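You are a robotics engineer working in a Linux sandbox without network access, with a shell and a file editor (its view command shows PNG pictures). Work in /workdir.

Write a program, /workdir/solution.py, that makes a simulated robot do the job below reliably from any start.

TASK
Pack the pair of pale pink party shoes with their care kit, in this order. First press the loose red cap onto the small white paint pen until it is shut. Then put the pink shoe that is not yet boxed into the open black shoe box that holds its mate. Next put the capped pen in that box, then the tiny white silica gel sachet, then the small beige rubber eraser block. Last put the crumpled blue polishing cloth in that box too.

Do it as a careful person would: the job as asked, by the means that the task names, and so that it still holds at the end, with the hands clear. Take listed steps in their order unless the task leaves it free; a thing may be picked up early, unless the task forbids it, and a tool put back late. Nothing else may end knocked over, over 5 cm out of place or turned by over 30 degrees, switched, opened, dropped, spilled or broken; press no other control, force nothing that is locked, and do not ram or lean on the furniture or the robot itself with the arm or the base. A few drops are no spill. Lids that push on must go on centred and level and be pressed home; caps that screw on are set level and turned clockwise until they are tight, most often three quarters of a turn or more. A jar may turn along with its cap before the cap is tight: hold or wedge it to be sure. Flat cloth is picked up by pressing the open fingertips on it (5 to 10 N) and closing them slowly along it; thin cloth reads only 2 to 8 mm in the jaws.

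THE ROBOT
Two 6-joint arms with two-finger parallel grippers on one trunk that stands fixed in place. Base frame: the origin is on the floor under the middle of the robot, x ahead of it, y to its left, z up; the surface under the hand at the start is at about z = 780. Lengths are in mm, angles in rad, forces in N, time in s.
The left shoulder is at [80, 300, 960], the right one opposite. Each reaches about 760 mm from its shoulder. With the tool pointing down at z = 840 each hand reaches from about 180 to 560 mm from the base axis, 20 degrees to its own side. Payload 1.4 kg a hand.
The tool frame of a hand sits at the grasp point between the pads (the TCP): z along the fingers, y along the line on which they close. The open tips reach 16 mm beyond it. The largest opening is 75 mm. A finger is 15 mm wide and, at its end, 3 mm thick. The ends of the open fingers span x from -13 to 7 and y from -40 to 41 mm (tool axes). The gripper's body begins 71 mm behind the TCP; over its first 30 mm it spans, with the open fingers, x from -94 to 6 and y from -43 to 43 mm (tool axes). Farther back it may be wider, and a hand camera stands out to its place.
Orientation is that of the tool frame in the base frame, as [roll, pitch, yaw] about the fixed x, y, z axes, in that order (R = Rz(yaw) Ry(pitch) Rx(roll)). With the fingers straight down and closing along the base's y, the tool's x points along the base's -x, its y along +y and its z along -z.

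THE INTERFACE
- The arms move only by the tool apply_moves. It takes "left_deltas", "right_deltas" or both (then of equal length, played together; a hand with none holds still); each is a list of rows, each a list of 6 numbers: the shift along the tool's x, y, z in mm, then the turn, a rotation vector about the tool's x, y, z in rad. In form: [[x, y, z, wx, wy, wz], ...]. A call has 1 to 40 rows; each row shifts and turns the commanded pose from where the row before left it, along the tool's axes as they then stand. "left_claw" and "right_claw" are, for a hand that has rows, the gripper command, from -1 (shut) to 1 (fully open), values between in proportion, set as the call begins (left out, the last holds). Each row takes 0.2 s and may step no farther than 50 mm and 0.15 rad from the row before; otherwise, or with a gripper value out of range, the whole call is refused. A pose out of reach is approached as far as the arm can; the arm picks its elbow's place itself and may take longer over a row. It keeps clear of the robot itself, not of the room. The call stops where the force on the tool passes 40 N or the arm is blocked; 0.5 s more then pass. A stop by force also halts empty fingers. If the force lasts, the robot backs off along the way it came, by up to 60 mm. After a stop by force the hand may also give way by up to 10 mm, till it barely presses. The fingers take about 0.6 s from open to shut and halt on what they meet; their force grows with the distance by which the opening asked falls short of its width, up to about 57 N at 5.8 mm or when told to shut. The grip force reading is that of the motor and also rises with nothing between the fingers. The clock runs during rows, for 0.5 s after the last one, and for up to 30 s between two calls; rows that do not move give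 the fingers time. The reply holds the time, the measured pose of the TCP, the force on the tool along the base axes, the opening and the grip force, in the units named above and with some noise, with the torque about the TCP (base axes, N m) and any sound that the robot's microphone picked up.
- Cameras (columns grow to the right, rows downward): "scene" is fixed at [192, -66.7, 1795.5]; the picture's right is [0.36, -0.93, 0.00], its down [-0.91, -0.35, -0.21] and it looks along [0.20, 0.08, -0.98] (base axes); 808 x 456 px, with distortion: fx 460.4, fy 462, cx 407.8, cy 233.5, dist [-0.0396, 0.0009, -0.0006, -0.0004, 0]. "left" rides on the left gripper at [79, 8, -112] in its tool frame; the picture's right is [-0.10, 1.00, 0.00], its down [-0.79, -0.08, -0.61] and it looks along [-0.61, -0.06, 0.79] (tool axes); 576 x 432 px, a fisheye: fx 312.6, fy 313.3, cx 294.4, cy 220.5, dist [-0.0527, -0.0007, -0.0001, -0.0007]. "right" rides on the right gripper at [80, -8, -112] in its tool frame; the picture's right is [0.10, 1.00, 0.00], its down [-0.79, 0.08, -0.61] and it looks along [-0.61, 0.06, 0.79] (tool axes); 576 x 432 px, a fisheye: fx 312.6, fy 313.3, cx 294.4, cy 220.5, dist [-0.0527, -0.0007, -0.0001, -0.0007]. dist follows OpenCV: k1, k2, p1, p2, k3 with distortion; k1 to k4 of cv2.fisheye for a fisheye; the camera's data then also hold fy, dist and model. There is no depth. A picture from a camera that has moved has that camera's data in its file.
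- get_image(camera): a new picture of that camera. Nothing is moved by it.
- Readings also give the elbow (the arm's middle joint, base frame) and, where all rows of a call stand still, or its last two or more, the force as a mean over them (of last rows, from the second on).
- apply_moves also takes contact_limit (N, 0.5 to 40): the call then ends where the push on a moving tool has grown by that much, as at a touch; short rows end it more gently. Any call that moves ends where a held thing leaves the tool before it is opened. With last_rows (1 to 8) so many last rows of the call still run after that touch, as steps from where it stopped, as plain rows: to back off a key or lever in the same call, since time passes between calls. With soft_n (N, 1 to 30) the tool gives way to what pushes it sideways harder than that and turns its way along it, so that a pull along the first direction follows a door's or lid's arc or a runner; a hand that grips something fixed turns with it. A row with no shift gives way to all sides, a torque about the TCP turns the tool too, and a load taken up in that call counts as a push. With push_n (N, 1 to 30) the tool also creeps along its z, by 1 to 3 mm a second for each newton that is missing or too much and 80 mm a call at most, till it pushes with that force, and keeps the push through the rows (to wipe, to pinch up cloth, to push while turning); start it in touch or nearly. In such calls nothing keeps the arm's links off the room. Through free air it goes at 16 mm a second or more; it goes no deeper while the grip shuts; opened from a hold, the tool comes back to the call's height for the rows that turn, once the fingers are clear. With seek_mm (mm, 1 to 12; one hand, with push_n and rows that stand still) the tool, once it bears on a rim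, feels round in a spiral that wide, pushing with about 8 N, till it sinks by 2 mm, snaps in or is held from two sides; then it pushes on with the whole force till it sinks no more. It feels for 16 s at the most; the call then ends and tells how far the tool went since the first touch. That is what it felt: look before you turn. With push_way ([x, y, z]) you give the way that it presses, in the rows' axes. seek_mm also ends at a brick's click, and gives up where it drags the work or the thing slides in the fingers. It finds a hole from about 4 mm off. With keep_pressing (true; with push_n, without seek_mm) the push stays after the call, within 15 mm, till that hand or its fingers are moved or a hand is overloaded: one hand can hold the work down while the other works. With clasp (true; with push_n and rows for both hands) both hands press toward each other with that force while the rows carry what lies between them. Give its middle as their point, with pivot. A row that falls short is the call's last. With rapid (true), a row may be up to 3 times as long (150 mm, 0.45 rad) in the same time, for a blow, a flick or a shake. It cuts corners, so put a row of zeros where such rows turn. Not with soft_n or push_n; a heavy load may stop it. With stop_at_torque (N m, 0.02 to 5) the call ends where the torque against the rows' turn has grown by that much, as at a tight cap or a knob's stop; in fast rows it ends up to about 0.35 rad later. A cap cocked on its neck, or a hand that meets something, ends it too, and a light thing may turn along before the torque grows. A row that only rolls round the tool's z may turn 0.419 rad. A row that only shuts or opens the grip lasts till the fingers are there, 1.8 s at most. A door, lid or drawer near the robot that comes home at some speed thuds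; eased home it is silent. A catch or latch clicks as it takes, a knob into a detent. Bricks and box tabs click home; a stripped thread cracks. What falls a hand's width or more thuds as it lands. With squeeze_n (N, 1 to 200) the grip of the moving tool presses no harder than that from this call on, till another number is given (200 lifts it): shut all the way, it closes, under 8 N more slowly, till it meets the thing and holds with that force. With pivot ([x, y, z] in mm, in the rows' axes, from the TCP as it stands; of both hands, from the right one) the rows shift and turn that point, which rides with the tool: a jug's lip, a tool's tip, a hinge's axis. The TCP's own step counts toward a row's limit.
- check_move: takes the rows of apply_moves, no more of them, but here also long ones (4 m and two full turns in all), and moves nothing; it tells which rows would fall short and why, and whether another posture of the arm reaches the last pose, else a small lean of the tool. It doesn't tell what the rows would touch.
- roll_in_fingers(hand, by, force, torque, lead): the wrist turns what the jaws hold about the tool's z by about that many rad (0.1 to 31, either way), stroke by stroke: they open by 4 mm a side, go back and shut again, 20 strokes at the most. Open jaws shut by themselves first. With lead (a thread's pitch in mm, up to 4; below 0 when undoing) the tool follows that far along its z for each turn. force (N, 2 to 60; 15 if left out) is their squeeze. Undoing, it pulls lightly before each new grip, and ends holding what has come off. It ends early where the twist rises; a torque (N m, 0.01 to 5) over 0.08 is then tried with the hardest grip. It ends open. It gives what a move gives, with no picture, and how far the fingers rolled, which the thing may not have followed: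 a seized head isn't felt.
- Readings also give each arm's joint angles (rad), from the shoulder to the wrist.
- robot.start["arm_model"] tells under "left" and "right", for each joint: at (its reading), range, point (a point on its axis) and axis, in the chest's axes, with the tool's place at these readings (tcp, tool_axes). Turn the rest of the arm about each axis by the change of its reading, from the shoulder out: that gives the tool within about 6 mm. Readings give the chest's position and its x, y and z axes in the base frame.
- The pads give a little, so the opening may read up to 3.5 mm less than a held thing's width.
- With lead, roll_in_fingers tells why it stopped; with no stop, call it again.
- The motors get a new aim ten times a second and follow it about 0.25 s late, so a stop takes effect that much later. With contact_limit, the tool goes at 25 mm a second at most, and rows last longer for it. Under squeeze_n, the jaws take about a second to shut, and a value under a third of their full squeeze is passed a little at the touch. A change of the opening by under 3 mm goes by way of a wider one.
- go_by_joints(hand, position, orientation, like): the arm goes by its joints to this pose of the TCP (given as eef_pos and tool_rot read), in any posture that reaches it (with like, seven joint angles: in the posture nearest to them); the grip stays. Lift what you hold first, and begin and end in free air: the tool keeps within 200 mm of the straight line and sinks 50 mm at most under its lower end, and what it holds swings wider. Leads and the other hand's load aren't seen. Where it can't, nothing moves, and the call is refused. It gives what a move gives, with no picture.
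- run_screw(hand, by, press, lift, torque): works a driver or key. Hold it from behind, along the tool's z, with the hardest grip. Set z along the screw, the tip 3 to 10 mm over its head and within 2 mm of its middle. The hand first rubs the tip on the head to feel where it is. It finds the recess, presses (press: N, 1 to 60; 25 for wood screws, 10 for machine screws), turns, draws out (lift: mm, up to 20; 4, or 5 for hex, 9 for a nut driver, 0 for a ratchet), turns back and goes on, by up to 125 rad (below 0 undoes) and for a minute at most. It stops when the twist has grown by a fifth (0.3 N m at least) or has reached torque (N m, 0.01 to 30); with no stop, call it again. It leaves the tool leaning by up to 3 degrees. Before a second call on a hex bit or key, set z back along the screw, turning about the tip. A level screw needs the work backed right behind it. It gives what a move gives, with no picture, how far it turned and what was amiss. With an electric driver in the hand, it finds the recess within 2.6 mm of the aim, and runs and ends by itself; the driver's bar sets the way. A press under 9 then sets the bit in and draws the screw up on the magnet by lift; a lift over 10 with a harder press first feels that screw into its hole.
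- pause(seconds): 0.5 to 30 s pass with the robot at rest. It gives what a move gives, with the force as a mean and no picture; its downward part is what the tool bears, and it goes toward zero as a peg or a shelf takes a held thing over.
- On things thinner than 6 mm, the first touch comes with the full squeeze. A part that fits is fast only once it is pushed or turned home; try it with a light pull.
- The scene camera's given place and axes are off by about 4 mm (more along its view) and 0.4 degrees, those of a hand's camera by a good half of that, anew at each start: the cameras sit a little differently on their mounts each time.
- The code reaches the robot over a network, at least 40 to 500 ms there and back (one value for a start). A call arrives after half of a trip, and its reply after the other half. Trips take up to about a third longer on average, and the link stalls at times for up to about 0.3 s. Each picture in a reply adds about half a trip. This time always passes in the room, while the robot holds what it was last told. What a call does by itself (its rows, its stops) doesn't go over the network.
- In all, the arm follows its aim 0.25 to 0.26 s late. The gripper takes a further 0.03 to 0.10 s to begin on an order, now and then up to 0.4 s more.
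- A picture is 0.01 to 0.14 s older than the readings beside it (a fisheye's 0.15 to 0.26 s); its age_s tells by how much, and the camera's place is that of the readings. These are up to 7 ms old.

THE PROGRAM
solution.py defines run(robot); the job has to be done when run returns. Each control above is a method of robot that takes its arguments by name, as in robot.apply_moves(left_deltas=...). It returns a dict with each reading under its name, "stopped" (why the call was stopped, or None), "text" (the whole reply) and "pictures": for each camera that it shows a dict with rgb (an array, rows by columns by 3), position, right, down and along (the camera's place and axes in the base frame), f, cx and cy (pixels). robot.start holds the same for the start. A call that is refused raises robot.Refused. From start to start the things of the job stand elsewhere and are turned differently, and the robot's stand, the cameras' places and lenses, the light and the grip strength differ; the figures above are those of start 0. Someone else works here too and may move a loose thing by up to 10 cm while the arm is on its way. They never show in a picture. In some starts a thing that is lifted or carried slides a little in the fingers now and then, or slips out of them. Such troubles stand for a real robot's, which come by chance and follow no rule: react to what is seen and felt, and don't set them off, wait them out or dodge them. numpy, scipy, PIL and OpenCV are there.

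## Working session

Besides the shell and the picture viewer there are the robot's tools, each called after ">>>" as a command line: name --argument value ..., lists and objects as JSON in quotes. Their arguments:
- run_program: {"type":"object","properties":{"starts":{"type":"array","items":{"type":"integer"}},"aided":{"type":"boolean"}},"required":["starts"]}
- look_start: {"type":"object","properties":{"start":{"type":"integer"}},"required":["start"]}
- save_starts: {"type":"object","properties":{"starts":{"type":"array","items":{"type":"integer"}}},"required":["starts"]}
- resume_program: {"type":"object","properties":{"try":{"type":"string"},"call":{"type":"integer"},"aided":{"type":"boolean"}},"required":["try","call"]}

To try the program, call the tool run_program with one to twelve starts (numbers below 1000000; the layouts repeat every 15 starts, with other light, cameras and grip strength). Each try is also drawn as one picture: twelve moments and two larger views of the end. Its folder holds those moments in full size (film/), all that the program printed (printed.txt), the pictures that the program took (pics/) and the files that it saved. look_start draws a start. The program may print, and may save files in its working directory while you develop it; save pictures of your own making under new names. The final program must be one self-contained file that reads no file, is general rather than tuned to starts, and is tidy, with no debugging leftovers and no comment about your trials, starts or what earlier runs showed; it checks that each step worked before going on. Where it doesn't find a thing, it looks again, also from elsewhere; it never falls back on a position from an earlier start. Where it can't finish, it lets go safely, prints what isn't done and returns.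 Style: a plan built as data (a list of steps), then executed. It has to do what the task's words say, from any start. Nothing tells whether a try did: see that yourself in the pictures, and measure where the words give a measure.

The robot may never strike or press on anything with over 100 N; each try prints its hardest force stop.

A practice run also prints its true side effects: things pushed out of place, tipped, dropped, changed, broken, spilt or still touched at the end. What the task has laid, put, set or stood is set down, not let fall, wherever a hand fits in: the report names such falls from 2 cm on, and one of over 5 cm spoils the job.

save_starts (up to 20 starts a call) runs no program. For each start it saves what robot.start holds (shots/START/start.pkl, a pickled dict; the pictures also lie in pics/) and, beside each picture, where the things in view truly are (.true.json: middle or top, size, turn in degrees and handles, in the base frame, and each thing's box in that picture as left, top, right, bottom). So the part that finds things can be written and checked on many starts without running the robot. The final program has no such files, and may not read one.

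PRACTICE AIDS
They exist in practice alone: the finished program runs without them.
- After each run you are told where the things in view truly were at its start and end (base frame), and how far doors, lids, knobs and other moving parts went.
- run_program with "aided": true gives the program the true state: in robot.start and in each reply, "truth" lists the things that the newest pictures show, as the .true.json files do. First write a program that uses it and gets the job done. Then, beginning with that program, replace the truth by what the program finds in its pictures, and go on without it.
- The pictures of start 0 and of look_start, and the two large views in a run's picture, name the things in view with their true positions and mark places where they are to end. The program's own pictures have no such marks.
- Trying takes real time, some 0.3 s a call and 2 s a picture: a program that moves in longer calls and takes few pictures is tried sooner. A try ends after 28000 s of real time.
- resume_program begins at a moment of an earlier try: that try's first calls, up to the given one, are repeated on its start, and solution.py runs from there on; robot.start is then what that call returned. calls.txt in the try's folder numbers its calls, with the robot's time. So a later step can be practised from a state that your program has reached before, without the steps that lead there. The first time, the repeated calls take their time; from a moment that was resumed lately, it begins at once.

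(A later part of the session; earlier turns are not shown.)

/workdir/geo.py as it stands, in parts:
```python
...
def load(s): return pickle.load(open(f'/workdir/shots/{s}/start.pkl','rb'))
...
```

View /workdir/view/a.png

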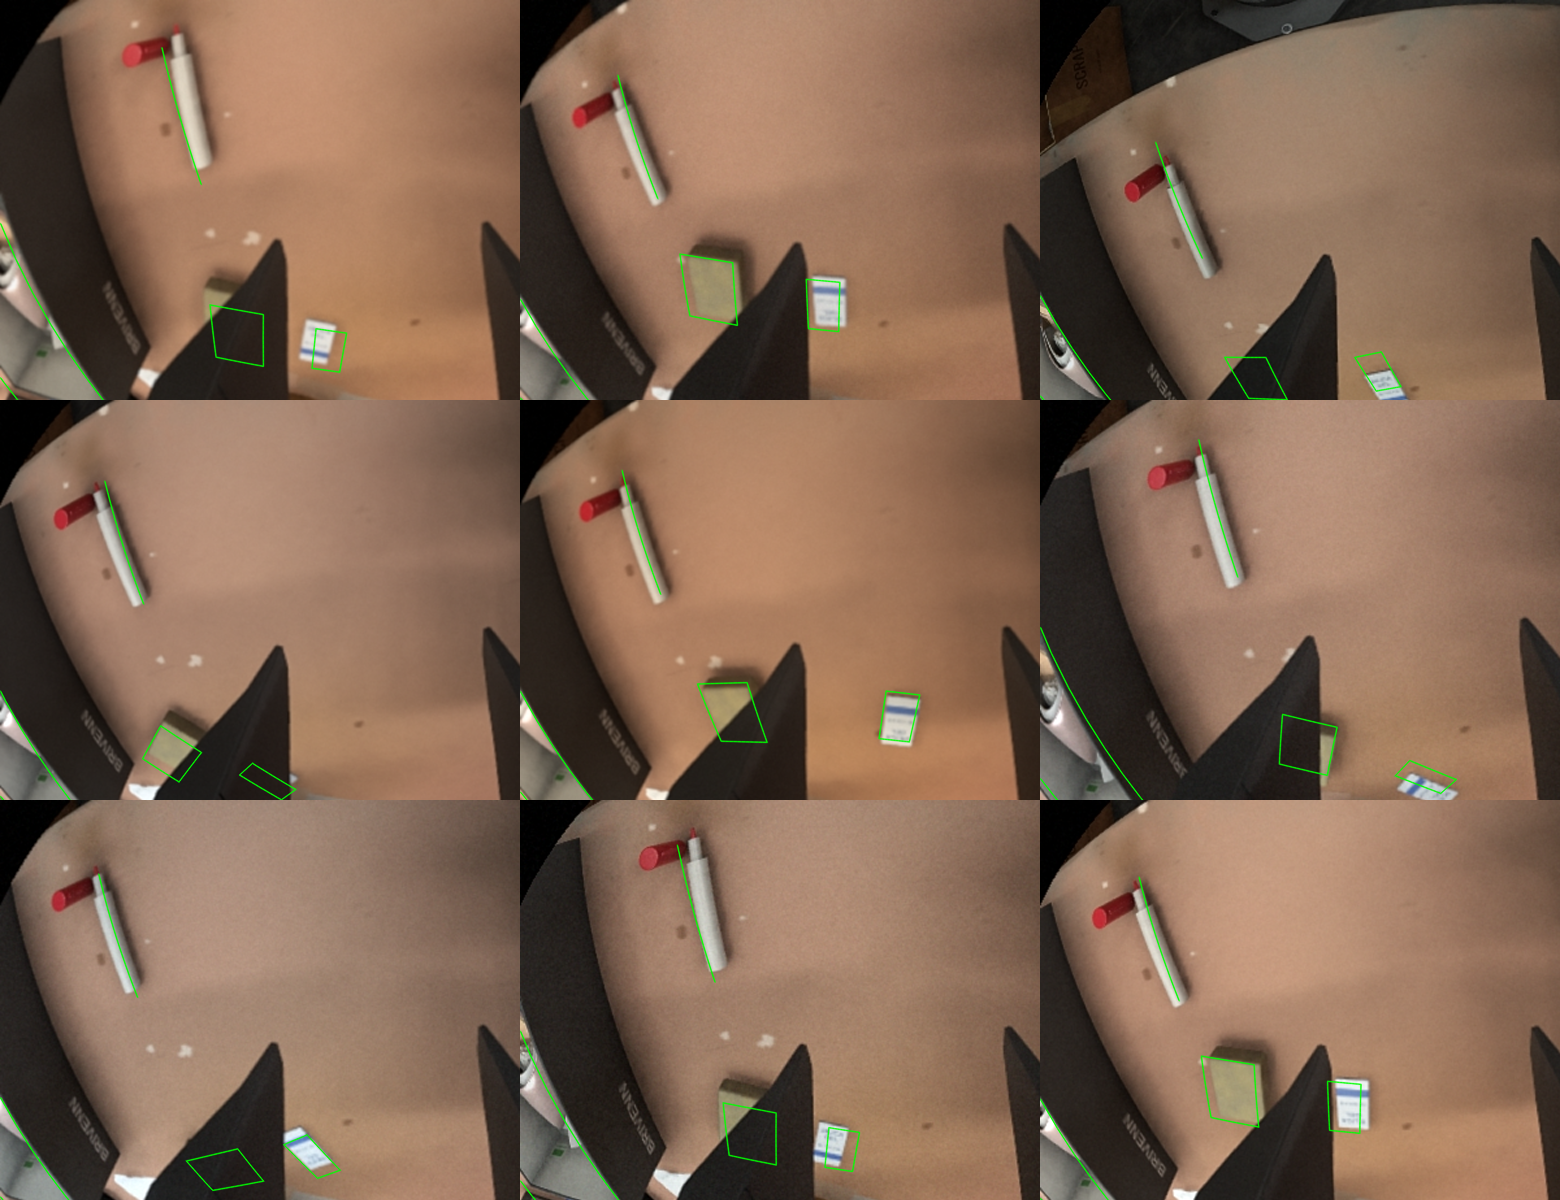

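View /workdir/view/b.png

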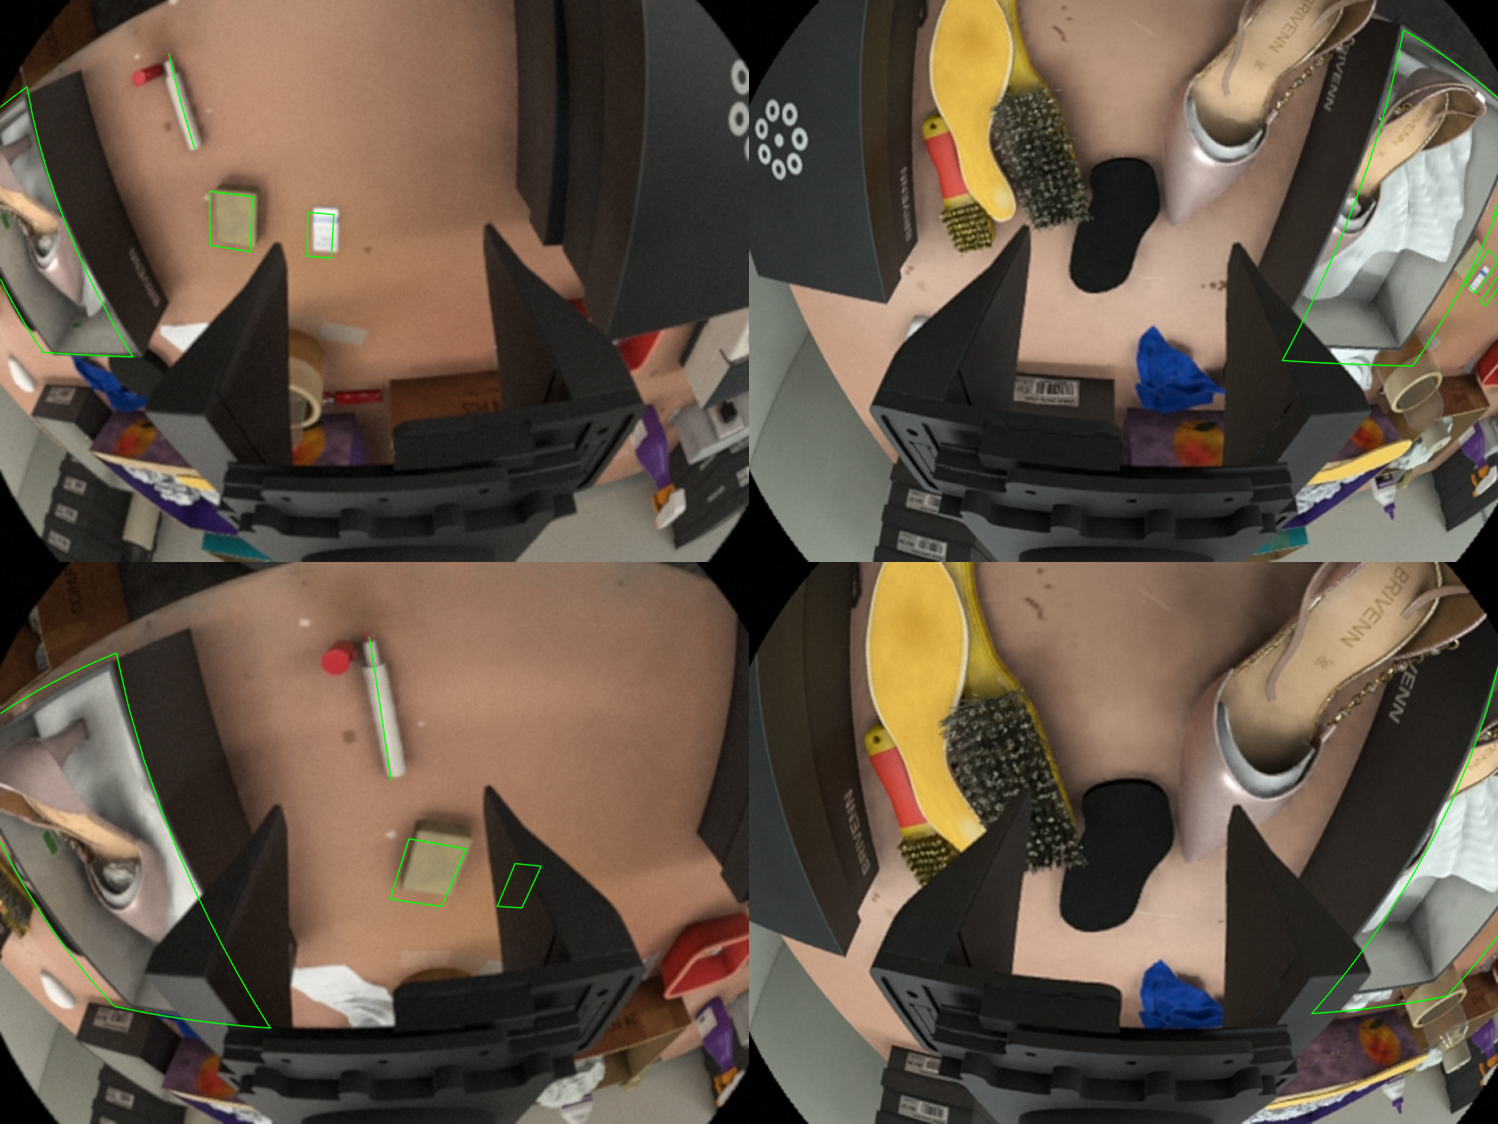

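```bash
cd /workdir; cat > kin.py <<'E'
import numpy as np
from scipy.spatial.transform import Rotation as Rot
def rotm(v):
    v=np.asarray(v,float); a=np.linalg.norm(v)
    if a<1e-12: return np.eye(3)
    x,y,z=v/a; K=np.array([[0,-z,y],[z,0,-x],[-y,x,0]])
    return np.eye(3)+np.sin(a)*K+(1-np.cos(a))*K@K
def rotv(R): return Rot.from_matrix(R).as_rotvec()
def unit(v): v=np.asarray(v,float); return v/np.linalg.norm(v)
DOWN=np.diag([-1.,1,-1])
class Chain:
    def __init__(s,start,side):
        m=start['arm_model'][side]; k=[0,1,3,4,5,6]
        C=np.array(start['chest axes']).T; c=np.array(start['chest position'])
        s.at=np.array(m['at'])[k]; s.lim=np.array(m['range'])[k]
        s.pt=np.array(m['point'])[k]@C.T+c; s.ax=np.array([unit(a) for a in np.array(m['axis'])[k]@C.T])
        s.p0=C@np.array(m['tcp'])+c; s.R0=Rot.from_matrix(C@np.array(m['tool_axes']).T).as_matrix()
    def fk(s,q,full=False):
        R=np.eye(3); t=np.zeros(3); pts=[]; axs=[]
        for i in range(6):
            p=R@s.pt[i]+t; a=R@s.ax[i]; pts.append(p); axs.append(a)
            Q=rotm(a*(q[i]-s.at[i])); R=Q@R; t=Q@(t-p)+p
        p=R@s.p0+t
        if full: return p,R@s.R0,np.array(pts),np.array(axs)
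        return p,R@s.R0
    def ik(s,p,R,q=None):
        q=np.array(s.at if q is None else q,float)
        for _ in range(40):
            p1,R1,pts,axs=s.fk(q,True)
            e=np.r_[p-p1,200*rotv(R@R1.T)]
            if np.linalg.norm(e)<.05: return q
            J=np.vstack([np.cross(axs,p1-pts).T,200*axs.T])
            d=np.linalg.solve(J.T@J+25*np.eye(6),J.T@e); d*=min(1,.4/np.abs(d).max())
            q=np.clip(q+d,s.lim[:,0],s.lim[:,1])
        return None
    def margin(s,q):
        lo=s.lim[:,0].copy(); lo[2]=.4
        return min((q-lo).min(),(s.lim[:,1]-q).min())
E
cat > /tmp/s.py <<'E'
import sys; sys.path.insert(0,'/workdir')
from kin import *; from geo import *
import itertools
np.set_printoptions(precision=2,suppress=True)
d=load(1); L=Chain(d,'left'); Rr=Chain(d,'right')
Rz=lambda a:rotm([0,0,np.radians(a)]); Ry=lambda a:rotm([0,np.radians(a),0]); Rx=lambda a:rotm([np.radians(a),0,0])
print('cap reach')
for c in([310,171],[310,121],[360,121]):
    az=np.degrees(np.arctan2(c[1]+300,c[0]-60))
    for th in(0,10,20,30):
        out=[]
        for z in(812,900):
          for roll in (0,-45,-90,45,90):
            q=Rr.ik(np.r_[c,z],Rz(az+roll)@Ry(-th)@DOWN); out.append(None if q is None else round(float(Rr.margin(q)),2))
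        print(c,th,out)
print('pen')
for c in([360,188],[360,138],[410,138]):
    for th in(-30,-20,-10,0):
        print(c,th,[L.ik(np.r_[c,z],Ry(-th)@DOWN) for z in (795,880)])
res=[]
rng=np.random.default_rng(0)
def frame(a,spin):
    y=unit(np.cross(a,[0,0,1.])); y=rotm(a*np.radians(spin))@y
    return y
hand=np.array([[x,y,z] for x in(-94,6) for y in(-43,43) for z in(-71,-101)]+[[x,y,z] for x in(-80,-10) for y in(-35,35) for z in(-170,-250)]+[[79+i,j,-112+k] for i in(-20,25) for j in(-28,28) for k in(-25,15)]+[[0,0,16]])
for it in range(14000):
    M=np.array([rng.uniform(330,500),rng.uniform(110,200),rng.uniform(860,980)]); az=rng.uniform(200,290); el=rng.uniform(-10,60)
    al=rng.choice([0,10]); th=rng.choice([20,25]); sl=rng.uniform(-90,90); sr=sl+rng.choice([-1,1])*rng.uniform(65,115)
    a=np.array([np.cos(np.radians(az))*np.cos(np.radians(el)),np.sin(np.radians(az))*np.cos(np.radians(el)),np.sin(np.radians(el))])
    y=frame(a,sl); RL=np.c_[a,y,np.cross(a,y)]@Ry(al); pL=M-55*a+6*RL[:,2]*0
    qL=L.ik(pL,RL)
    if qL is None or L.margin(qL)<.15: continue
    y=frame(a,sr); RR=np.c_[np.cross(y,-a),y,-a]@Ry(-th); pR=M+25*a
    qR=Rr.ik(pR,RR)
    if qR is None: continue
    PL=hand@RL.T+pL; PR=hand@RR.T+pR
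    cl=min(PL[:,2].min()-800,(PR[:,2]-np.where(PR[:,1]<110,900,800)).min())
    if cl<20: continue
    res.append((min(L.margin(qL),Rr.margin(qR)),M,az,el,al,th,sl,sr,qL,qR,cl,pR+RR@[80,0,-112],pL+RL@[80,0,-112]))
res.sort(key=lambda r:-r[0])
for r in res[:25]: print(*[np.round(x,2) if i in(0,8,9) else np.round(x) for i,x in enumerate(r)])
E
time python3 /tmp/s.py
```

```text
cap reach
[310, 171] 0 [None, None, None, None, None, None, None, None, None, None]
[310, 171] 10 [None, None, None, None, None, None, None, None, None, None]
[310, 171] 20 [0.58, 0.44, None, 0.44, None, 0.25, None, None, None, None]
[310, 171] 30 [0.95, 0.75, None, 0.75, None, 0.75, 0.5, None, 0.5, None]
[310, 121] 0 [None, 0.15, 0.4, 0.15, 0.4, None, None, 0.06, None, 0.06]
[310, 121] 10 [0.56, 0.51, 0.4, 0.51, 0.4, 0.21, 0.17, 0.05, 0.17, 0.05]
[310, 121] 20 [0.91, 0.76, 0.37, 0.76, 0.37, 0.61, 0.46, 0.02, 0.46, 0.02]
[310, 121] 30 [1.23, 0.99, 0.32, 0.99, 0.32, 0.94, 0.7, None, 0.7, None]
[360, 121] 0 [None, None, 0.21, None, 0.21, None, None, None, None, None]
[360, 121] 10 [0.21, 0.22, 0.22, 0.22, 0.22, None, None, None, None, None]
[360, 121] 20 [0.74, 0.62, 0.19, 0.62, 0.19, 0.47, 0.3, None, 0.3, None]
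[360, 121] 30 [1.06, 0.88, 0.12, 0.88, 0.12, 0.87, 0.61, None, 0.61, None]
pen
[360, 188] -30 [array([0.26, 1.03, 1.25, 1.37, 1.44, 0.23]), None]
[360, 188] -20 [array([0.27, 0.86, 1.48, 1.14, 1.48, 0.26]), array([0.27, 0.72, 1.35, 1.4 , 1.48, 0.26])]
[360, 188] -10 [array([0.29, 0.7 , 1.69, 0.92, 1.52, 0.29]), array([0.29, 0.56, 1.55, 1.2 , 1.52, 0.29])]
[360, 188] 0 [array([0.31, 0.55, 1.89, 0.7 , 1.57, 0.31]), array([0.31, 0.4 , 1.74, 1.  , 1.57, 0.32])]
[360, 138] -30 [array([0.37, 1.09, 1.12, 1.42, 1.39, 0.32]), None]
[360, 138] -20 [array([0.39, 0.91, 1.37, 1.18, 1.44, 0.37]), array([0.39, 0.79, 1.24, 1.44, 1.44, 0.37])]
[360, 138] -10 [array([0.41, 0.75, 1.59, 0.96, 1.5 , 0.41]), array([0.41, 0.62, 1.45, 1.23, 1.5 , 0.41])]
[360, 138] 0 [array([0.44, 0.61, 1.8 , 0.74, 1.57, 0.44]), array([0.44, 0.47, 1.64, 1.03, 1.57, 0.44])]
[410, 138] -30 [None, None]
[410, 138] -20 [array([0.35, 1.12, 0.96, 1.39, 1.45, 0.33]), None]
[410, 138] -10 [array([0.37, 0.92, 1.27, 1.11, 1.51, 0.36]), array([0.37, 0.82, 1.11, 1.37, 1.51, 0.36])]
[410, 138] 0 [array([0.39, 0.76, 1.53, 0.85, 1.57, 0.39]), array([0.39, 0.65, 1.37, 1.13, 1.57, 0.39])]
0.78 [452. 155. 950.] 231.0 23.0 0 25 35.0 -65.0 [-0.06  0.52  1.61  0.75  0.9   1.04] [ 0.92  0.51  1.99 -0.74  1.99  1.1 ] 30.0 [301. 142. 938.] [ 410.  205. 1044.]
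0.75 [357. 179. 978.] 255.0 39.0 0 25 25.0 -44.0 [-0.23  0.1   2.19  0.7   0.79  1.3 ] [ 0.95  0.31  1.91 -0.31  1.53  0.59] 32.0 [244.  78. 971.] [ 323.  234. 1073.]
0.75 [392. 188. 948.] 249.0 37.0 0 25 29.0 -54.0 [-0.22  0.31  2.05  0.63  0.78  1.2 ] [ 0.94  0.44  1.87 -0.39  1.68  0.8 ] 21.0 [259. 115. 947.] [ 356.  244. 1041.]
0.74 [343. 139. 960.] 232.0 21.0 0 20 42.0 -72.0 [-0.06  0.01  2.28  0.39  0.88  1.16] [ 1.09  0.24  2.31 -0.71  2.08  1.3 ] 44.0 [191. 120. 965.] [ 287.  190. 1046.]
0.74 [420. 190. 962.] 249.0 16.0 0 20 34.0 -71.0 [-0.15  0.13  2.03  0.54  1.08  1.26] [ 0.85  0.55  1.97 -0.8   1.55  1.17] 38.0 [281. 127. 955.] [ 362.  214. 1058.]
0.74 [384. 166. 959.] 258.0 28.0 10 20 23.0 -88.0 [-0.18  0.19  2.12  0.64  0.82  1.32] [ 0.83  0.38  1.94 -0.3   1.45  1.31] 62.0 [ 253.  100. 1004.] [ 346.  225. 1062.]
0.73 [428. 177. 946.] 234.0 26.0 0 20 31.0 -55.0 [-0.13  0.48  1.7   0.8   0.89  1.  ] [ 0.93  0.5   1.95 -0.63  1.84  0.92] 31.0 [282. 132. 932.] [ 392.  226. 1043.]
0.73 [487. 190. 966.] 252.0 19.0 10 20 40.0 -73.0 [-0.19  0.39  1.84  0.41  0.85  1.33] [ 0.73  0.67  1.65 -0.54  1.38  1.13] 39.0 [351. 120. 968.] [ 419.  240. 1057.]
0.73 [424. 200. 889.] 253.0 40.0 0 25 28.0 -85.0 [-0.25  0.55  2.02  0.43  0.76  1.26] [ 0.9   0.65  1.64 -0.13  1.71  1.26] 26.0 [287. 162. 941.] [388. 258. 981.]
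0.72 [373. 173. 936.] 232.0 35.0 0 25 33.0 -53.0 [-0.16  0.43  1.93  0.76  0.76  0.94] [ 1.08  0.41  2.   -0.47  2.08  0.94] 35.0 [226. 139. 931.] [ 346.  237. 1028.]
0.71 [497. 199. 965.] 240.0 12.0 0 25 34.0 -73.0 [-0.13  0.49  1.5   0.74  1.07  1.09] [ 0.83  0.73  1.74 -0.82  1.76  1.22] 35.0 [349. 170. 950.] [ 440.  226. 1061.]
0.7 [331. 146. 939.] 243.0 42.0 0 25 24.0 -80.0 [-0.11  0.28  2.19  0.67  0.74  1.16] [ 1.07  0.25  1.99 -0.02  1.98  1.36] 61.0 [188. 125. 986.] [ 313.  211. 1031.]
0.69 [463. 160. 978.] 231.0 19.0 0 20 34.0 -76.0 [-0.06  0.5   1.5   0.85  0.96  1.03] [ 0.87  0.48  1.92 -0.59  1.88  1.31] 60.0 [311. 146. 985.] [ 417.  204. 1073.]
0.68 [449. 189. 975.] 263.0 11.0 10 20 21.0 -73.0 [-0.13  0.26  1.75  0.85  1.13  1.38] [ 0.71  0.67  1.78 -0.79  1.16  1.18] 29.0 [329.  95. 962.] [ 408.  213. 1090.]
0.68 [499. 154. 960.] 250.0 33.0 10 25 28.0 -71.0 [-0.11  0.65  1.52  0.74  0.71  1.33] [ 0.71  0.58  1.62 -0.24  1.5   1.  ] 38.0 [359.  98. 977.] [ 462.  226. 1055.]
0.66 [371. 135. 962.] 254.0 32.0 10 20 14.0 -86.0 [-0.08  0.31  1.96  0.87  0.81  1.26] [ 0.84  0.25  2.05 -0.23  1.53  1.27] 71.0 [ 236.   78. 1009.] [ 358.  201. 1067.]
0.66 [472. 184. 975.] 245.0 9.0 0 25 32.0 -82.0 [-0.08  0.32  1.66  0.71  1.19  1.19] [ 0.82  0.64  1.89 -0.87  1.69  1.39] 44.0 [324. 149. 973.] [ 414.  200. 1073.]
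0.66 [447. 190. 959.] 221.0 25.0 0 20 46.0 -59.0 [-0.17  0.58  1.58  0.78  0.69  0.83] [ 1.01  0.57  1.78 -0.49  2.15  1.09] 88.0 [294. 186. 950.] [ 400.  257. 1040.]
0.66 [331. 195. 905.] 278.0 54.0 0 20 -8.0 -92.0 [-0.31  0.54  2.17  0.88  0.71  1.11] [0.95 0.61 1.42 0.42 1.45 1.01] 23.0 [226. 122. 990.] [336. 271. 991.]
0.66 [413. 143. 978.] 256.0 42.0 0 25 18.0 -53.0 [-0.09  0.35  1.89  0.79  0.79  1.4 ] [ 0.8   0.35  1.79 -0.13  1.44  0.66] 47.0 [291.  54. 987.] [ 392.  203. 1074.]
0.66 [417. 174. 949.] 255.0 33.0 0 20 27.0 -87.0 [-0.16  0.26  2.06  0.53  0.89  1.4 ] [ 0.81  0.48  1.74 -0.13  1.48  1.26] 61.0 [ 285.  116. 1000.] [ 377.  219. 1047.]
0.65 [334. 115. 961.] 241.0 22.0 10 20 20.0 -82.0 [0.03 0.21 1.99 0.87 0.92 1.15] [ 0.99  0.13  2.4  -0.63  1.85  1.4 ] 48.0 [187.  81. 984.] [ 317.  170. 1071.]
0.64 [439. 134. 959.] 243.0 44.0 0 20 31.0 -81.0 [-0.07  0.5   1.84  0.58  0.68  1.37] [0.81 0.44 1.6  0.21 1.69 1.22] 82.0 [ 301.  109. 1019.] [ 410.  204. 1045.]
0.64 [336. 159. 966.] 274.0 47.0 0 25 -1.0 -102.0 [-0.18  0.19  2.2   0.89  0.76  1.4 ] [0.91 0.37 1.6  0.41 1.5  1.24] 105.0 [ 222.  105. 1051.] [ 334.  223. 1061.]
0.63 [426. 169. 938.] 249.0 45.0 0 20 33.0 -75.0 [-0.17  0.43  2.06  0.37  0.67  1.41] [0.85 0.53 1.57 0.11 1.63 1.07] 59.0 [290. 120. 989.] [ 386.  235. 1023.]
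real	2m29.480s
user	2m29.249s
sys	0m0.141s
```

```bash
cd /workdir; cat > dev.py <<'E'
import numpy as np, json
from kin import *
from geo import project
np.set_printoptions(precision=2,suppress=True,linewidth=200)
Rz=lambda a:rotm([0,0,np.radians(a)]); Ry=lambda a:rotm([0,np.radians(a),0]); Rx=lambda a:rotm([np.radians(a),0,0])
class Arm:
    def __init__(s,robot,side):
        s.robot=robot; s.side=side; s.chain=Chain(robot.start,side); s.read(robot.start); s.sync()
    def read(s,r):
        k=s.side; s.r=r; s.p=np.array(r[k+'_eef_pos']); s.R=Rot.from_euler('xyz',r[k+'_tool_rot']).as_matrix()
        s.f=np.array(r[k+'_force']); s.w=r[k+'_gripper_width']; s.q=np.array(r[k+'_joint angles'])[[0,1,3,4,5,6]]
    def sync(s): s.cp,s.cR=s.p.copy(),s.R.copy()
    def rows(s,poses):
        out=[]
        for p,R in poses:
            out.append([float(x) for x in np.r_[s.cR.T@(p-s.cp),rotv(s.cR.T@R)]]); s.cp,s.cR=np.array(p,float),R
        return out
    def play(s,poses,claw=None,**kw):
        rows=s.rows(poses)
        for i in range(0,len(rows),40):
            a={s.side+'_deltas':rows[i:i+40]}
            if claw is not None: a[s.side+'_claw']=float(claw)
            r=s.robot.apply_moves(**a,**kw); s.read(r)
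            if r['stopped']: print('  STOP',r['stopped']); s.sync(); break
        return r
    def line(s,p,R=None,step=30,turn=.12):
        R=s.cR if R is None else R; p=np.array(p,float); w=rotv(s.cR.T@R)
        n=max(1,int(np.ceil(max(np.linalg.norm(p-s.cp)/step,np.linalg.norm(w)/turn))))
        return [(s.cp+(p-s.cp)*k/n,s.cR@rotm(w*k/n)) for k in range(1,n+1)]
    def move(s,p,R=None,step=30,hold=1,**kw):
        L=s.line(p,R,step); return s.play(L+[L[-1]]*hold,**kw)
    def swing(s,p,R,**kw):
        q0=s.chain.ik(s.cp,s.cR,s.q); q1=s.chain.ik(p,R,q0)
        n=int(np.abs(q1-q0).max()/.06)+1
        L=[s.chain.fk(q0+(q1-q0)*k/n) for k in range(1,n)]+[(np.array(p,float),R)]*2
        return s.play(L,**kw)
    def grip(s,w,n=5,**kw): return s.play([(s.cp,s.cR)]*n,claw=max(-1,w/37.5-1),**kw)
    def jitter(s,amp,n=8,ratio=.75):
        p,R=s.cp,s.cR; q=s.chain.ik(p,R,s.q)
        return s.play([s.chain.fk(q+np.array(amp)*(-ratio)**k) for k in range(n)]+[(p,R)])
    def say(s,tag=''):
        q=s.chain.ik(s.cp,s.cR,s.q)
        print(tag,s.side,'t',s.r['t'],'p',s.p,'err',s.p-s.cp,'rot',np.degrees(rotv(s.R@s.cR.T)),'dq',None if q is None else np.round((s.q-q)*1000),'f',s.f,'w',s.w,s.r[s.side+'_gripper_force'])
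def pic(robot,c):
    r=robot.get_image(camera=c); return r['pictures'][c],{t['name']:t for t in r.get('truth',[])}
E
cat > solution.py <<'E'
import sys; sys.path.insert(0,'/workdir')
from dev import *
def run(robot):
    L=Arm(robot,'left'); R=Arm(robot,'right')
    L.move([400,250,950],DOWN); L.say('a'); R.move([400,-300,960],DOWN); R.say('a')
    rng=np.random.default_rng(0)
    for i in range(6):
        L.move(np.array([400,200,920])+rng.uniform(-30,30,3)); L.say('m')
        L.jitter([.012,.012,.012,.025,.025,.025],n=8,ratio=.78); L.say('   j')
    # touch
    L.move([400,250,830]); L.grip(30); L.say('pre')
    r=L.move([400,250,780],step=4,contact_limit=6); print(r['text']); L.say('touch')
    pic(robot,'left')
    L.grip(30,3); L.say('still')
    L.move(L.cp+[0,0,5]); L.say('up5')
    L.move(L.cp+[0,0,15]); L.say('up20'); L.jitter([.012,.012,.012,.025,.025,.025],n=8,ratio=.78); L.say('   j')
    r=L.move([400,250,780],step=2,contact_limit=4); L.say('touch')
    r=L.grip(30,8,push_n=6); print(r['text']); L.say('push')
    L.sync();L.move(L.cp+[0,0,20]); L.say('up20'); L.jitter([.012,.012,.012,.025,.025,.025],n=8,ratio=.78); L.say('   j')
    L.move([400,220,950])
    M=np.array([410,170,960.]); az,el,sl,sr,th=245,33,30,-65,25
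    a=Rz(az)@Ry(-el)@[1,0,0]
    fr=lambda sp: rotm(a*np.radians(sp))@unit(np.cross(a,[0,0,1.]))
    y=fr(sl); RL=np.c_[a,y,np.cross(a,y)]; y=fr(sr); RR=np.c_[np.cross(y,-a),y,-a]@Ry(-th)
    L.swing(M-55*a-10*RL[:,2],RL); L.say('mate'); L.grip(12)
    R.move([400,-150,1000],Rz(20)@Ry(-25)@DOWN); R.swing(M+150*a,RR); R.grip(14);R.say('mate')
    pic(robot,'left'); pic(robot,'right'); pic(robot,'scene')
    R.move(M+45*a); R.say('mate')
    pic(robot,'left'); pic(robot,'right'); pic(robot,'scene')
E
```

```text
(no output)
```

>>> run_program --starts '[1]'

```text
start 1: the program ran to its end; ended at 65 s after 39 calls; force stops 0; side effects: none; picture: runs/003_start1/film.png
truly, at the start (base frame, mm): paint pen middle [345.0, 138.0, 786.0], turned -88.0 degrees; right party shoe middle [365.0, -221.0, 834.0], turned -103.0 degrees; open shoe box top [411.0, -57.0, 783.0], turned -92.0 degrees; silica gel sachet middle [495.0, 233.0, 781.0], turned -103.0 degrees; crepe eraser middle [462.0, 158.0, 788.0], turned -18.0 degrees; polishing cloth middle [700.0, -207.0, 788.0], its own corners [[702.0, -128.0, 803.0], [617.0, -239.0, 781.0], [664.0, -252.0, 791.0], [763.0, -201.0, 799.0]], 94% lying open; shoe brush middle [372.0, -378.0, 796.0], turned 20.0 degrees; hollow toe form middle [417.0, -233.0, 801.0], turned -103.0 degrees; ankle strap middle [295.0, -227.0, 841.0]; pink right shoe ankle chain middle [328.0, -181.0, 827.0], turned to 0.0 degrees (shut -70.0, open 70.0); foam half insole middle [503.0, -296.0, 784.0], its own corners [[454.0, -263.0, 784.0], [434.0, -300.0, 784.0], [555.0, -331.0, 784.0], [569.0, -293.0, 784.0]], 100% lying open; worn insole middle [398.0, -413.0, 790.0], its own corners [[316.0, -395.0, 793.0],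 [298.0, -439.0, 790.0], [489.0, -403.0, 791.0], [494.0, -385.0, 786.0]], 100% lying open; short end of the ankle strap middle [270.0, -186.0, 866.0]; suede brush middle [464.0, -436.0, 790.0], turned 16.0 degrees; pink left shoe ankle chain middle [355.0, -119.0, 831.0], turned to 0.0 degrees (shut -70.0, open 70.0); ankle strap middle [336.0, -109.0, 847.0]
truly, at the end (base frame, mm): paint pen middle [345.0, 138.0, 786.0], turned -88.0 degrees; right party shoe middle [365.0, -221.0, 834.0], turned -103.0 degrees; open shoe box top [411.0, -57.0, 783.0], turned -92.0 degrees; silica gel sachet middle [495.0, 233.0, 781.0], turned -103.0 degrees; crepe eraser middle [462.0, 158.0, 788.0], turned -18.0 degrees; polishing cloth middle [700.0, -207.0, 788.0], its own corners [[702.0, -128.0, 803.0], [617.0, -239.0, 781.0], [664.0, -252.0, 791.0], [763.0, -201.0, 799.0]], 94% lying open; pen cap middle [310.0, 121.0, 796.0], turned -90.0 degrees; bottle cap middle [653.0, 147.0, 936.0], turned -90.0 degrees; screw-cap cleaner bottle middle [653.0, 147.0, 863.0], turned -90.0 degrees; masking tape middle [653.0, 149.0, 840.0], turned -90.0 degrees; shoe box middle [411.0, -57.0, 822.0], turned -92.0 degrees; tissue paper middle [391.0, -53.0, 794.0], its own corners [[277.0, 28.0, 811.0], [274.0, -133.0, 784.0], [537.0, -140.0, 784.0], [448.0, 25.0, 843.0]], 94% lying open; packing tape middle [653.0, 150.0, 801.0], turned -90.0 degrees; left party shoe middle [403.0, -95.0, 838.0], turned -97.0 degrees; ankle strap middle [336.0, -109.0, 847.0]; pink left shoe ankle chain middle [355.0, -119.0, 831.0], turned to 0.0 degrees (shut -70.0, open 70.0)
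truly, parts that move: pink right shoe ankle chain turns from -70 (shut) to 70 (open) degrees: 0 at the start, 0 to 0 on the way, 0 at the end; pink left shoe ankle chain turns from -70 (shut) to 70 (open) degrees: 0 at the start, 0 to 0 on the way, 0 at the end
p5 left t 33.8 p [400.1 249.  796.8] err [-0.4  0.3 -4.7] rot [ 0.    0.17 -0.07] dq [ -1.  13.   4. -12.  -0.  -1.] f [-0.1  0.5 -1.7] w 30.0 0.0
up20 left t 34.8 p [398.3 249.  808.5] err [-2.2  0.3 -8. ] rot [-0.    0.63  0.  ] dq [ -1.  16.  11. -17.  -0.  -1.] f [ 0.6 -0.3 -2. ] w 30.0 0.0
   j left t 37.2 p [401.1 248.4 812.3] err [ 0.6 -0.3 -4.2] rot [ 0.11  0.11 -0.24] dq [  0.  11.   1. -10.   1.  -1.] f [ 2.5  0.3 -0.9] w 30.0 0.1
  STOP stopped in row 15 (left hand): the force on the tool changed by as much as was asked; the commanded pose now lies on the row's line, as far along as the tool got
touch left t 40.7 p [404.8 248.5 796. ] err [0. 0. 0.] rot [0. 0. 0.] dq [-1.  1. -1.  0. -2. -1.] f [-1.6 -0.8  0.4] w 30.0 0.0
t: 42.9
left_eef_pos: [405.0, 248.6, 795.1]
left_tool_rot: [-3.142, 0.026, -3.141]
left_force: [-0.5, 0.4, 7.8]
left_mean force: [0.27, -0.27, 6.06]
left_moment: [0.06, 0.06, 0.04]
left_gripper_width: 30.0
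left_gripper_force: 0.1
left_joint angles: [0.133, 0.627, 0.0, 1.761, 0.73, 1.573, 0.131]
left_elbow: [233.1, 277.1, 1174.0]
right_eef_pos: [400.0, -301.1, 956.8]
right_tool_rot: [-3.136, -0.011, -3.135]
right_force: [-0.1, 1.1, -0.8]
right_mean force: [0.42, 0.02, -0.02]
right_moment: [-0.01, -0.02, -0.01]
right_gripper_width: 75.2
right_gripper_force: 0.0
right_joint angles: [0.0, 0.449, 0.0, 1.368, 1.335, 1.576, -0.005]
right_elbow: [194.0, -299.9, 1198.0]
left joints allow a turn about the tool's z of: [2.269, -1.92]
chest position: [0.0, -0.0, 959.9]
chest axes: [[1.0, 0.0, 0.0001], [0.0, 1.0, 0.0001], [-0.0001, -0.0001, 1.0]]
push left t 42.9 p [405.  248.6 795.1] err [ 0.2  0.1 -0.9] rot [-0.01 -0.06  0.12] dq [-1.  3.  1. -3. -2. -1.] f [-0.5  0.4  7.8] w 30.0 0.1
up20 left t 43.8 p [399.6 249.3 797. ] err [ -5.4   0.7 -18.1] rot [ 0.07  1.32 -0.06] dq [ -0.  39.  24. -38.  -1.  -3.] f [-4.   0.4 -0.5] w 30.0 0.0
   j left t 46.2 p [400.3 249.  798.8] err [ -4.7   0.4 -16.3] rot [ 0.07  1.43 -0.12] dq [ -0.  37.  17. -31.  -2.  -3.] f [-1.3  0.7 -0.8] w 30.0 0.1
mate left t 52.1 p [427.  219.1 920.1] err [  0.04   0.91 -17.21] rot [ 0.81  1.22 -0.35] dq [  2.  41.   7. -23.  16.  -8.] f [ 3.7  0.5 -0.4] w 30.0 0.1
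mate right t 62.6 p [ 355.9   55.5 1034.3] err [-0.93 -0.49 -7.4 ] rot [-1.08  1.09  0.58] dq [ -5.  10.  -1.  16. -14.  -5.] f [ 2.8  2.2 -0.5] w 14.0 0.1
mate right t 64.4 p [391.4 129.  978. ] err [-2.65 -6.8  -6.51] rot [-1.17  0.87  0.61] dq [-10. -11.  19.  17. -18.  -7.] f [-2.4 -2.7  0.6] w 14.0 0.2
```

```bash
cd /workdir; grep -v '^left_\|^right_\|^chest' runs/003_start1/printed.txt | head -32; ls runs/003_start1/pics; cat > mont.py <<'E'
import cv2,numpy as np,sys
def mont(files,cols=2,sc=1.0,out='/workdir/view/a.png'):
    ims=[cv2.imread(f) if isinstance(f,str) else f for f in files]
    h=max(i.shape[0] for i in ims); w=max(i.shape[1] for i in ims)
    ims=[cv2.copyMakeBorder(i,0,h-i.shape[0],0,w-i.shape[1],cv2.BORDER_CONSTANT) for i in ims]
    while len(ims)%cols: ims.append(np.zeros_like(ims[0]))
    m=np.vstack([np.hstack(ims[k:k+cols]) for k in range(0,len(ims),cols)])
    cv2.imwrite(out,cv2.resize(m,None,fx=sc,fy=sc,interpolation=cv2.INTER_CUBIC if sc>1 else cv2.INTER_AREA))
if __name__=='__main__': mont(sys.argv[3:],int(sys.argv[1]),float(sys.argv[2]))
E
python3 mont.py 2 1.3 $(ls runs/003_start1/pics/*_{left,right}.png | grep -v /000 | sort | tail -4)
```

```text
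a left t 1.4 p [398.9 253.9 943.8] err [-1.1  3.9 -6.2] rot [ 0.21  0.97 -0.21] dq [ -8.  12.  12.  -7.   2. -13.] f [-0.9  1.3 -2.5] w 75.2 0.0
a right t 2.7 p [ 398.7 -299.9  955.2] err [-1.3  0.1 -4.8] rot [-0.32  1.03  0.5 ] dq [ 3. 14.  4. -0.  5. -5.] f [-4.7  0.9 -4.3] w 75.2 0.0
m left t 4.1 p [409.6 188.6 897.4] err [1.38 2.41 4.94] rot [-0.21 -0.57 -0.09] dq [ -7. -11.  -4.   4.   0.  -9.] f [0.3 0.  0.9] w 75.2 0.0
   j left t 6.5 p [407.1 186.4 891.9] err [-1.12  0.21 -0.56] rot [ 0.09  0.11 -0.02] dq [ 0. -0.  5. -1.  2.  0.] f [-3.4  1.1 -0.5] w 75.2 0.1
m left t 7.8 p [372.8 216.8 942.8] err [ 1.81 -2.   -1.97] rot [0.09 0.   0.09] dq [ 5. 11. -7. -2.  2.  7.] f [ 4.7 -1.7  1.1] w 75.2 0.1
   j left t 10.2 p [370.4 218.2 943.8] err [-0.59 -0.6  -0.97] rot [ 0.09  0.29 -0.09] dq [ 2.  4. -1.  3.  0. -0.] f [-1.9  0.5 -0.6] w 75.2 0.0
m left t 11.4 p [403.5 212.1 925.7] err [-2.9  -1.67  3.08] rot [ 0.09  0.17 -0.21] dq [ 5. -7.  1. 10.  2.  2.] f [-4.5  1.1 -1.7] w 75.2 0.1
   j left t 13.7 p [406.8 213.3 924.1] err [ 0.4  -0.47  1.48] rot [-0.02 -0.17 -0.21] dq [ 0. -3. -2.  1.  0. -3.] f [ 2.5 -0.4  0.7] w 75.2 0.0
m left t 14.9 p [422.  217.5 893. ] err [-4.1  -1.45  2.84] rot [ 0.09  0.11 -0.09] dq [  6. -15.  13.   3.   0.   4.] f [-5.   0.6 -0.5] w 75.2 0.0
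   j left t 17.3 p [426.2 218.4 891.2] err [ 0.1  -0.55  1.04] rot [ 0.03 -0.11 -0.09] dq [ 2. -3.  1.  0.  0. -0.] f [-0.1 -0.2  1.1] w 75.2 0.1
m left t 18.6 p [420.4 174.9 934.9] err [-1.04  2.88  1.12] rot [-0.09 -0.29 -0.21] dq [ -6. -13.  18.  -8.  -2.  -9.] f [-5.   1.7 -1.6] w 75.2 0.1
   j left t 21.0 p [421.9 172.4 933.6] err [ 0.46  0.38 -0.18] rot [-0.09 -0.11 -0.21] dq [-1. -2.  4. -5. -2. -6.] f [0.6 0.2 1.1] w 75.2 0.1
m left t 22.4 p [380.5 222.7 919.3] err [-0.04  0.91 -3.19] rot [ 0.09  0.63 -0.09] dq [-3. 11. -0. -1.  0. -4.] f [ 7.6 -2.8  0.7] w 75.2 0.1
   j left t 24.8 p [379.6 222.3 919. ] err [-0.94  0.51 -3.49] rot [ 0.09  0.4  -0.21] dq [-1.  6.  7. -4.  0. -4.] f [-0.1  0.2 -0.8] w 75.2 0.0
pre left t 28.3 p [401.6 248.3 833.7] err [ 1.6 -1.7  3.7] rot [ 0.09 -0.8   0.03] dq [  4. -12.   2.  -2.   3.   4.] f [-0.9 -0.8  1.2] w 30.0 0.2
  STOP stopped in row 14 (left hand): the force on the tool changed by as much as was asked; the commanded pose now lies on the row's line, as far along as the tool got
t: 31.6
left joints allow a turn about the tool's z of: [2.269, -1.92]
stopped in row 14 (left hand): the force on the tool changed by as much as was asked; the commanded pose now lies on the row's line, as far along as the tool got
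touch left t 31.6 p [400.5 248.7 796.5] err [0. 0. 0.] rot [0. 0. 0.] dq [ 0.  2. -2. -0. -0. -1.] f [ 0.7 -0.6  1.2] w 30.0 0.2
still left t 32.9 p [400.5 248.7 796.4] err [ 0.   0.  -0.1] rot [0. 0. 0.] dq [ 0.  2. -2. -0. -0. -1.] f [ 0.4 -0.3  0.8] w 30.0 0.0
up5 left t 33.8 p [400.1 249.  796.8] err [-0.4  0.3 -4.7] rot [ 0.    0.17 -0.07] dq [ -1.  13.   4. -12.  -0.  -1.] f [-0.1  0.5 -1.7] w 30.0 0.0
up20 left t 34.8 p [398.3 249.  808.5] err [-2.2  0.3 -8. ] rot [-0.    0.63  0.  ] dq [ -1.  16.  11. -17.  -0.  -1.] f [ 0.6 -0.3 -2. ] w 30.0 0.0
   j left t 37.2 p [401.1 248.4 812.3] err [ 0.6 -0.3 -4.2] rot [ 0.11  0.11 -0.24] dq [  0.  11.   1. -10.   1.  -1.] f [ 2.5  0.3 -0.9] w 30.0 0.1
  STOP stopped in row 15 (left hand): the force on the tool changed by as much as was asked; the commanded pose now lies on the row's line, as far along as the tool got
touch left t 40.7 p [404.8 248.5 796. ] err [0. 0. 0.] rot [0. 0. 0.] dq [-1.  1. -1.  0. -2. -1.] f [-1.6 -0.8  0.4] w 30.0 0.0
t: 42.9
left joints allow a turn about the tool's z of: [2.269, -1.92]
push left t 42.9 p [405.  248.6 795.1] err [ 0.2  0.1 -0.9] rot [-0.01 -0.06  0.12] dq [-1.  3.  1. -3. -2. -1.] f [-0.5  0.4  7.8] w 30.0 0.1
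up20 left t 43.8 p [399.6 249.3 797. ] err [ -5.4   0.7 -18.1] rot [ 0.07  1.32 -0.06] dq [ -0.  39.  24. -38.  -1.  -3.] f [-4.   0.4 -0.5] w 30.0 0.0
   j left t 46.2 p [400.3 249.  798.8] err [ -4.7   0.4 -16.3] rot [ 0.07  1.43 -0.12] dq [ -0.  37.  17. -31.  -2.  -3.] f [-1.3  0.7 -0.8] w 30.0 0.1
mate left t 52.1 p [427.  219.1 920.1] err [  0.04   0.91 -17.21] rot [ 0.81  1.22 -0.35] dq [  2.  41.   7. -23.  16.  -8.] f [ 3.7  0.5 -0.4] w 30.0 0.1
000_left.json
000_left.png
000_right.json
000_right.png
000_scene.json
000_scene.png
023_left.json
023_left.png
043_left.json
043_left.png
044_right.json
044_right.png
045_scene.json
045_scene.png
047_left.json
047_left.png
048_right.json
048_right.png
049_scene.json
049_scene.png
```

View /workdir/view/a.png

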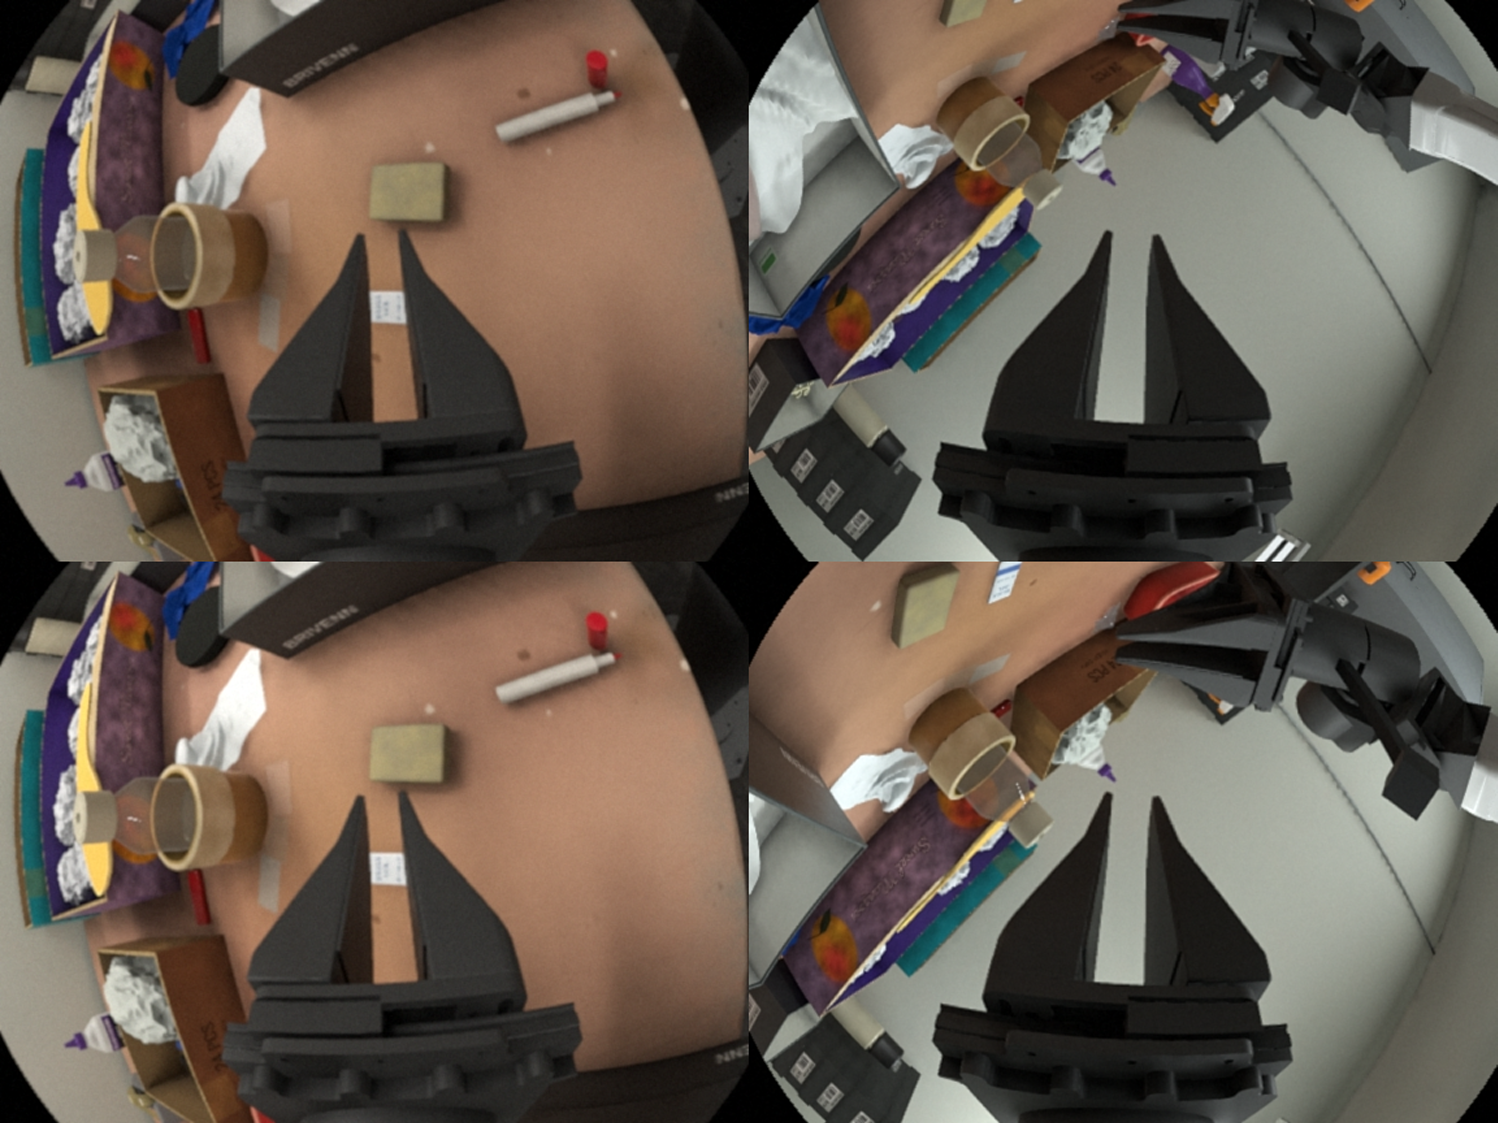

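>>> save_starts --starts '[20,21,22,23,24,25,26,27,28,29,30,31,32,33,34,35,36,37,38,39]'

```text
shots/20: start.pkl, pics/000_scene.true.json, pics/000_right.true.json, pics/000_left.true.json
shots/21: start.pkl, pics/000_scene.true.json, pics/000_right.true.json, pics/000_left.true.json
shots/22: start.pkl, pics/000_scene.true.json, pics/000_right.true.json, pics/000_left.true.json
shots/23: start.pkl, pics/000_scene.true.json, pics/000_right.true.json, pics/000_left.true.json
shots/24: start.pkl, pics/000_scene.true.json, pics/000_right.true.json, pics/000_left.true.json
shots/25: start.pkl, pics/000_scene.true.json, pics/000_right.true.json, pics/000_left.true.json
shots/26: start.pkl, pics/000_scene.true.json, pics/000_right.true.json, pics/000_left.true.json
shots/27: start.pkl, pics/000_scene.true.json, pics/000_right.true.json, pics/000_left.true.json
shots/28: start.pkl, pics/000_scene.true.json, pics/000_right.true.json, pics/000_left.true.json
shots/29: start.pkl, pics/000_scene.true.json, pics/000_right.true.json, pics/000_left.true.json
shots/30: start.pkl, pics/000_scene.true.json, pics/000_right.true.json, pics/000_left.true.json
shots/31: start.pkl, pics/000_scene.true.json, pics/000_right.true.json, pics/000_left.true.json
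shots/32: start.pkl, pics/000_scene.true.json, pics/000_right.true.json, pics/000_left.true.json
shots/33: start.pkl, pics/000_scene.true.json, pics/000_right.true.json, pics/000_left.true.json
shots/34: start.pkl, pics/000_scene.true.json, pics/000_right.true.json, pics/000_left.true.json
shots/35: start.pkl, pics/000_scene.true.json, pics/000_right.true.json, pics/000_left.true.json
shots/36: start.pkl, pics/000_scene.true.json, pics/000_right.true.json, pics/000_left.true.json
shots/37: start.pkl, pics/000_scene.true.json, pics/000_right.true.json, pics/000_left.true.json
shots/38: start.pkl, pics/000_scene.true.json, pics/000_right.true.json, pics/000_left.true.json
shots/39: start.pkl, pics/000_scene.true.json, pics/000_right.true.json, pics/000_left.true.json
```

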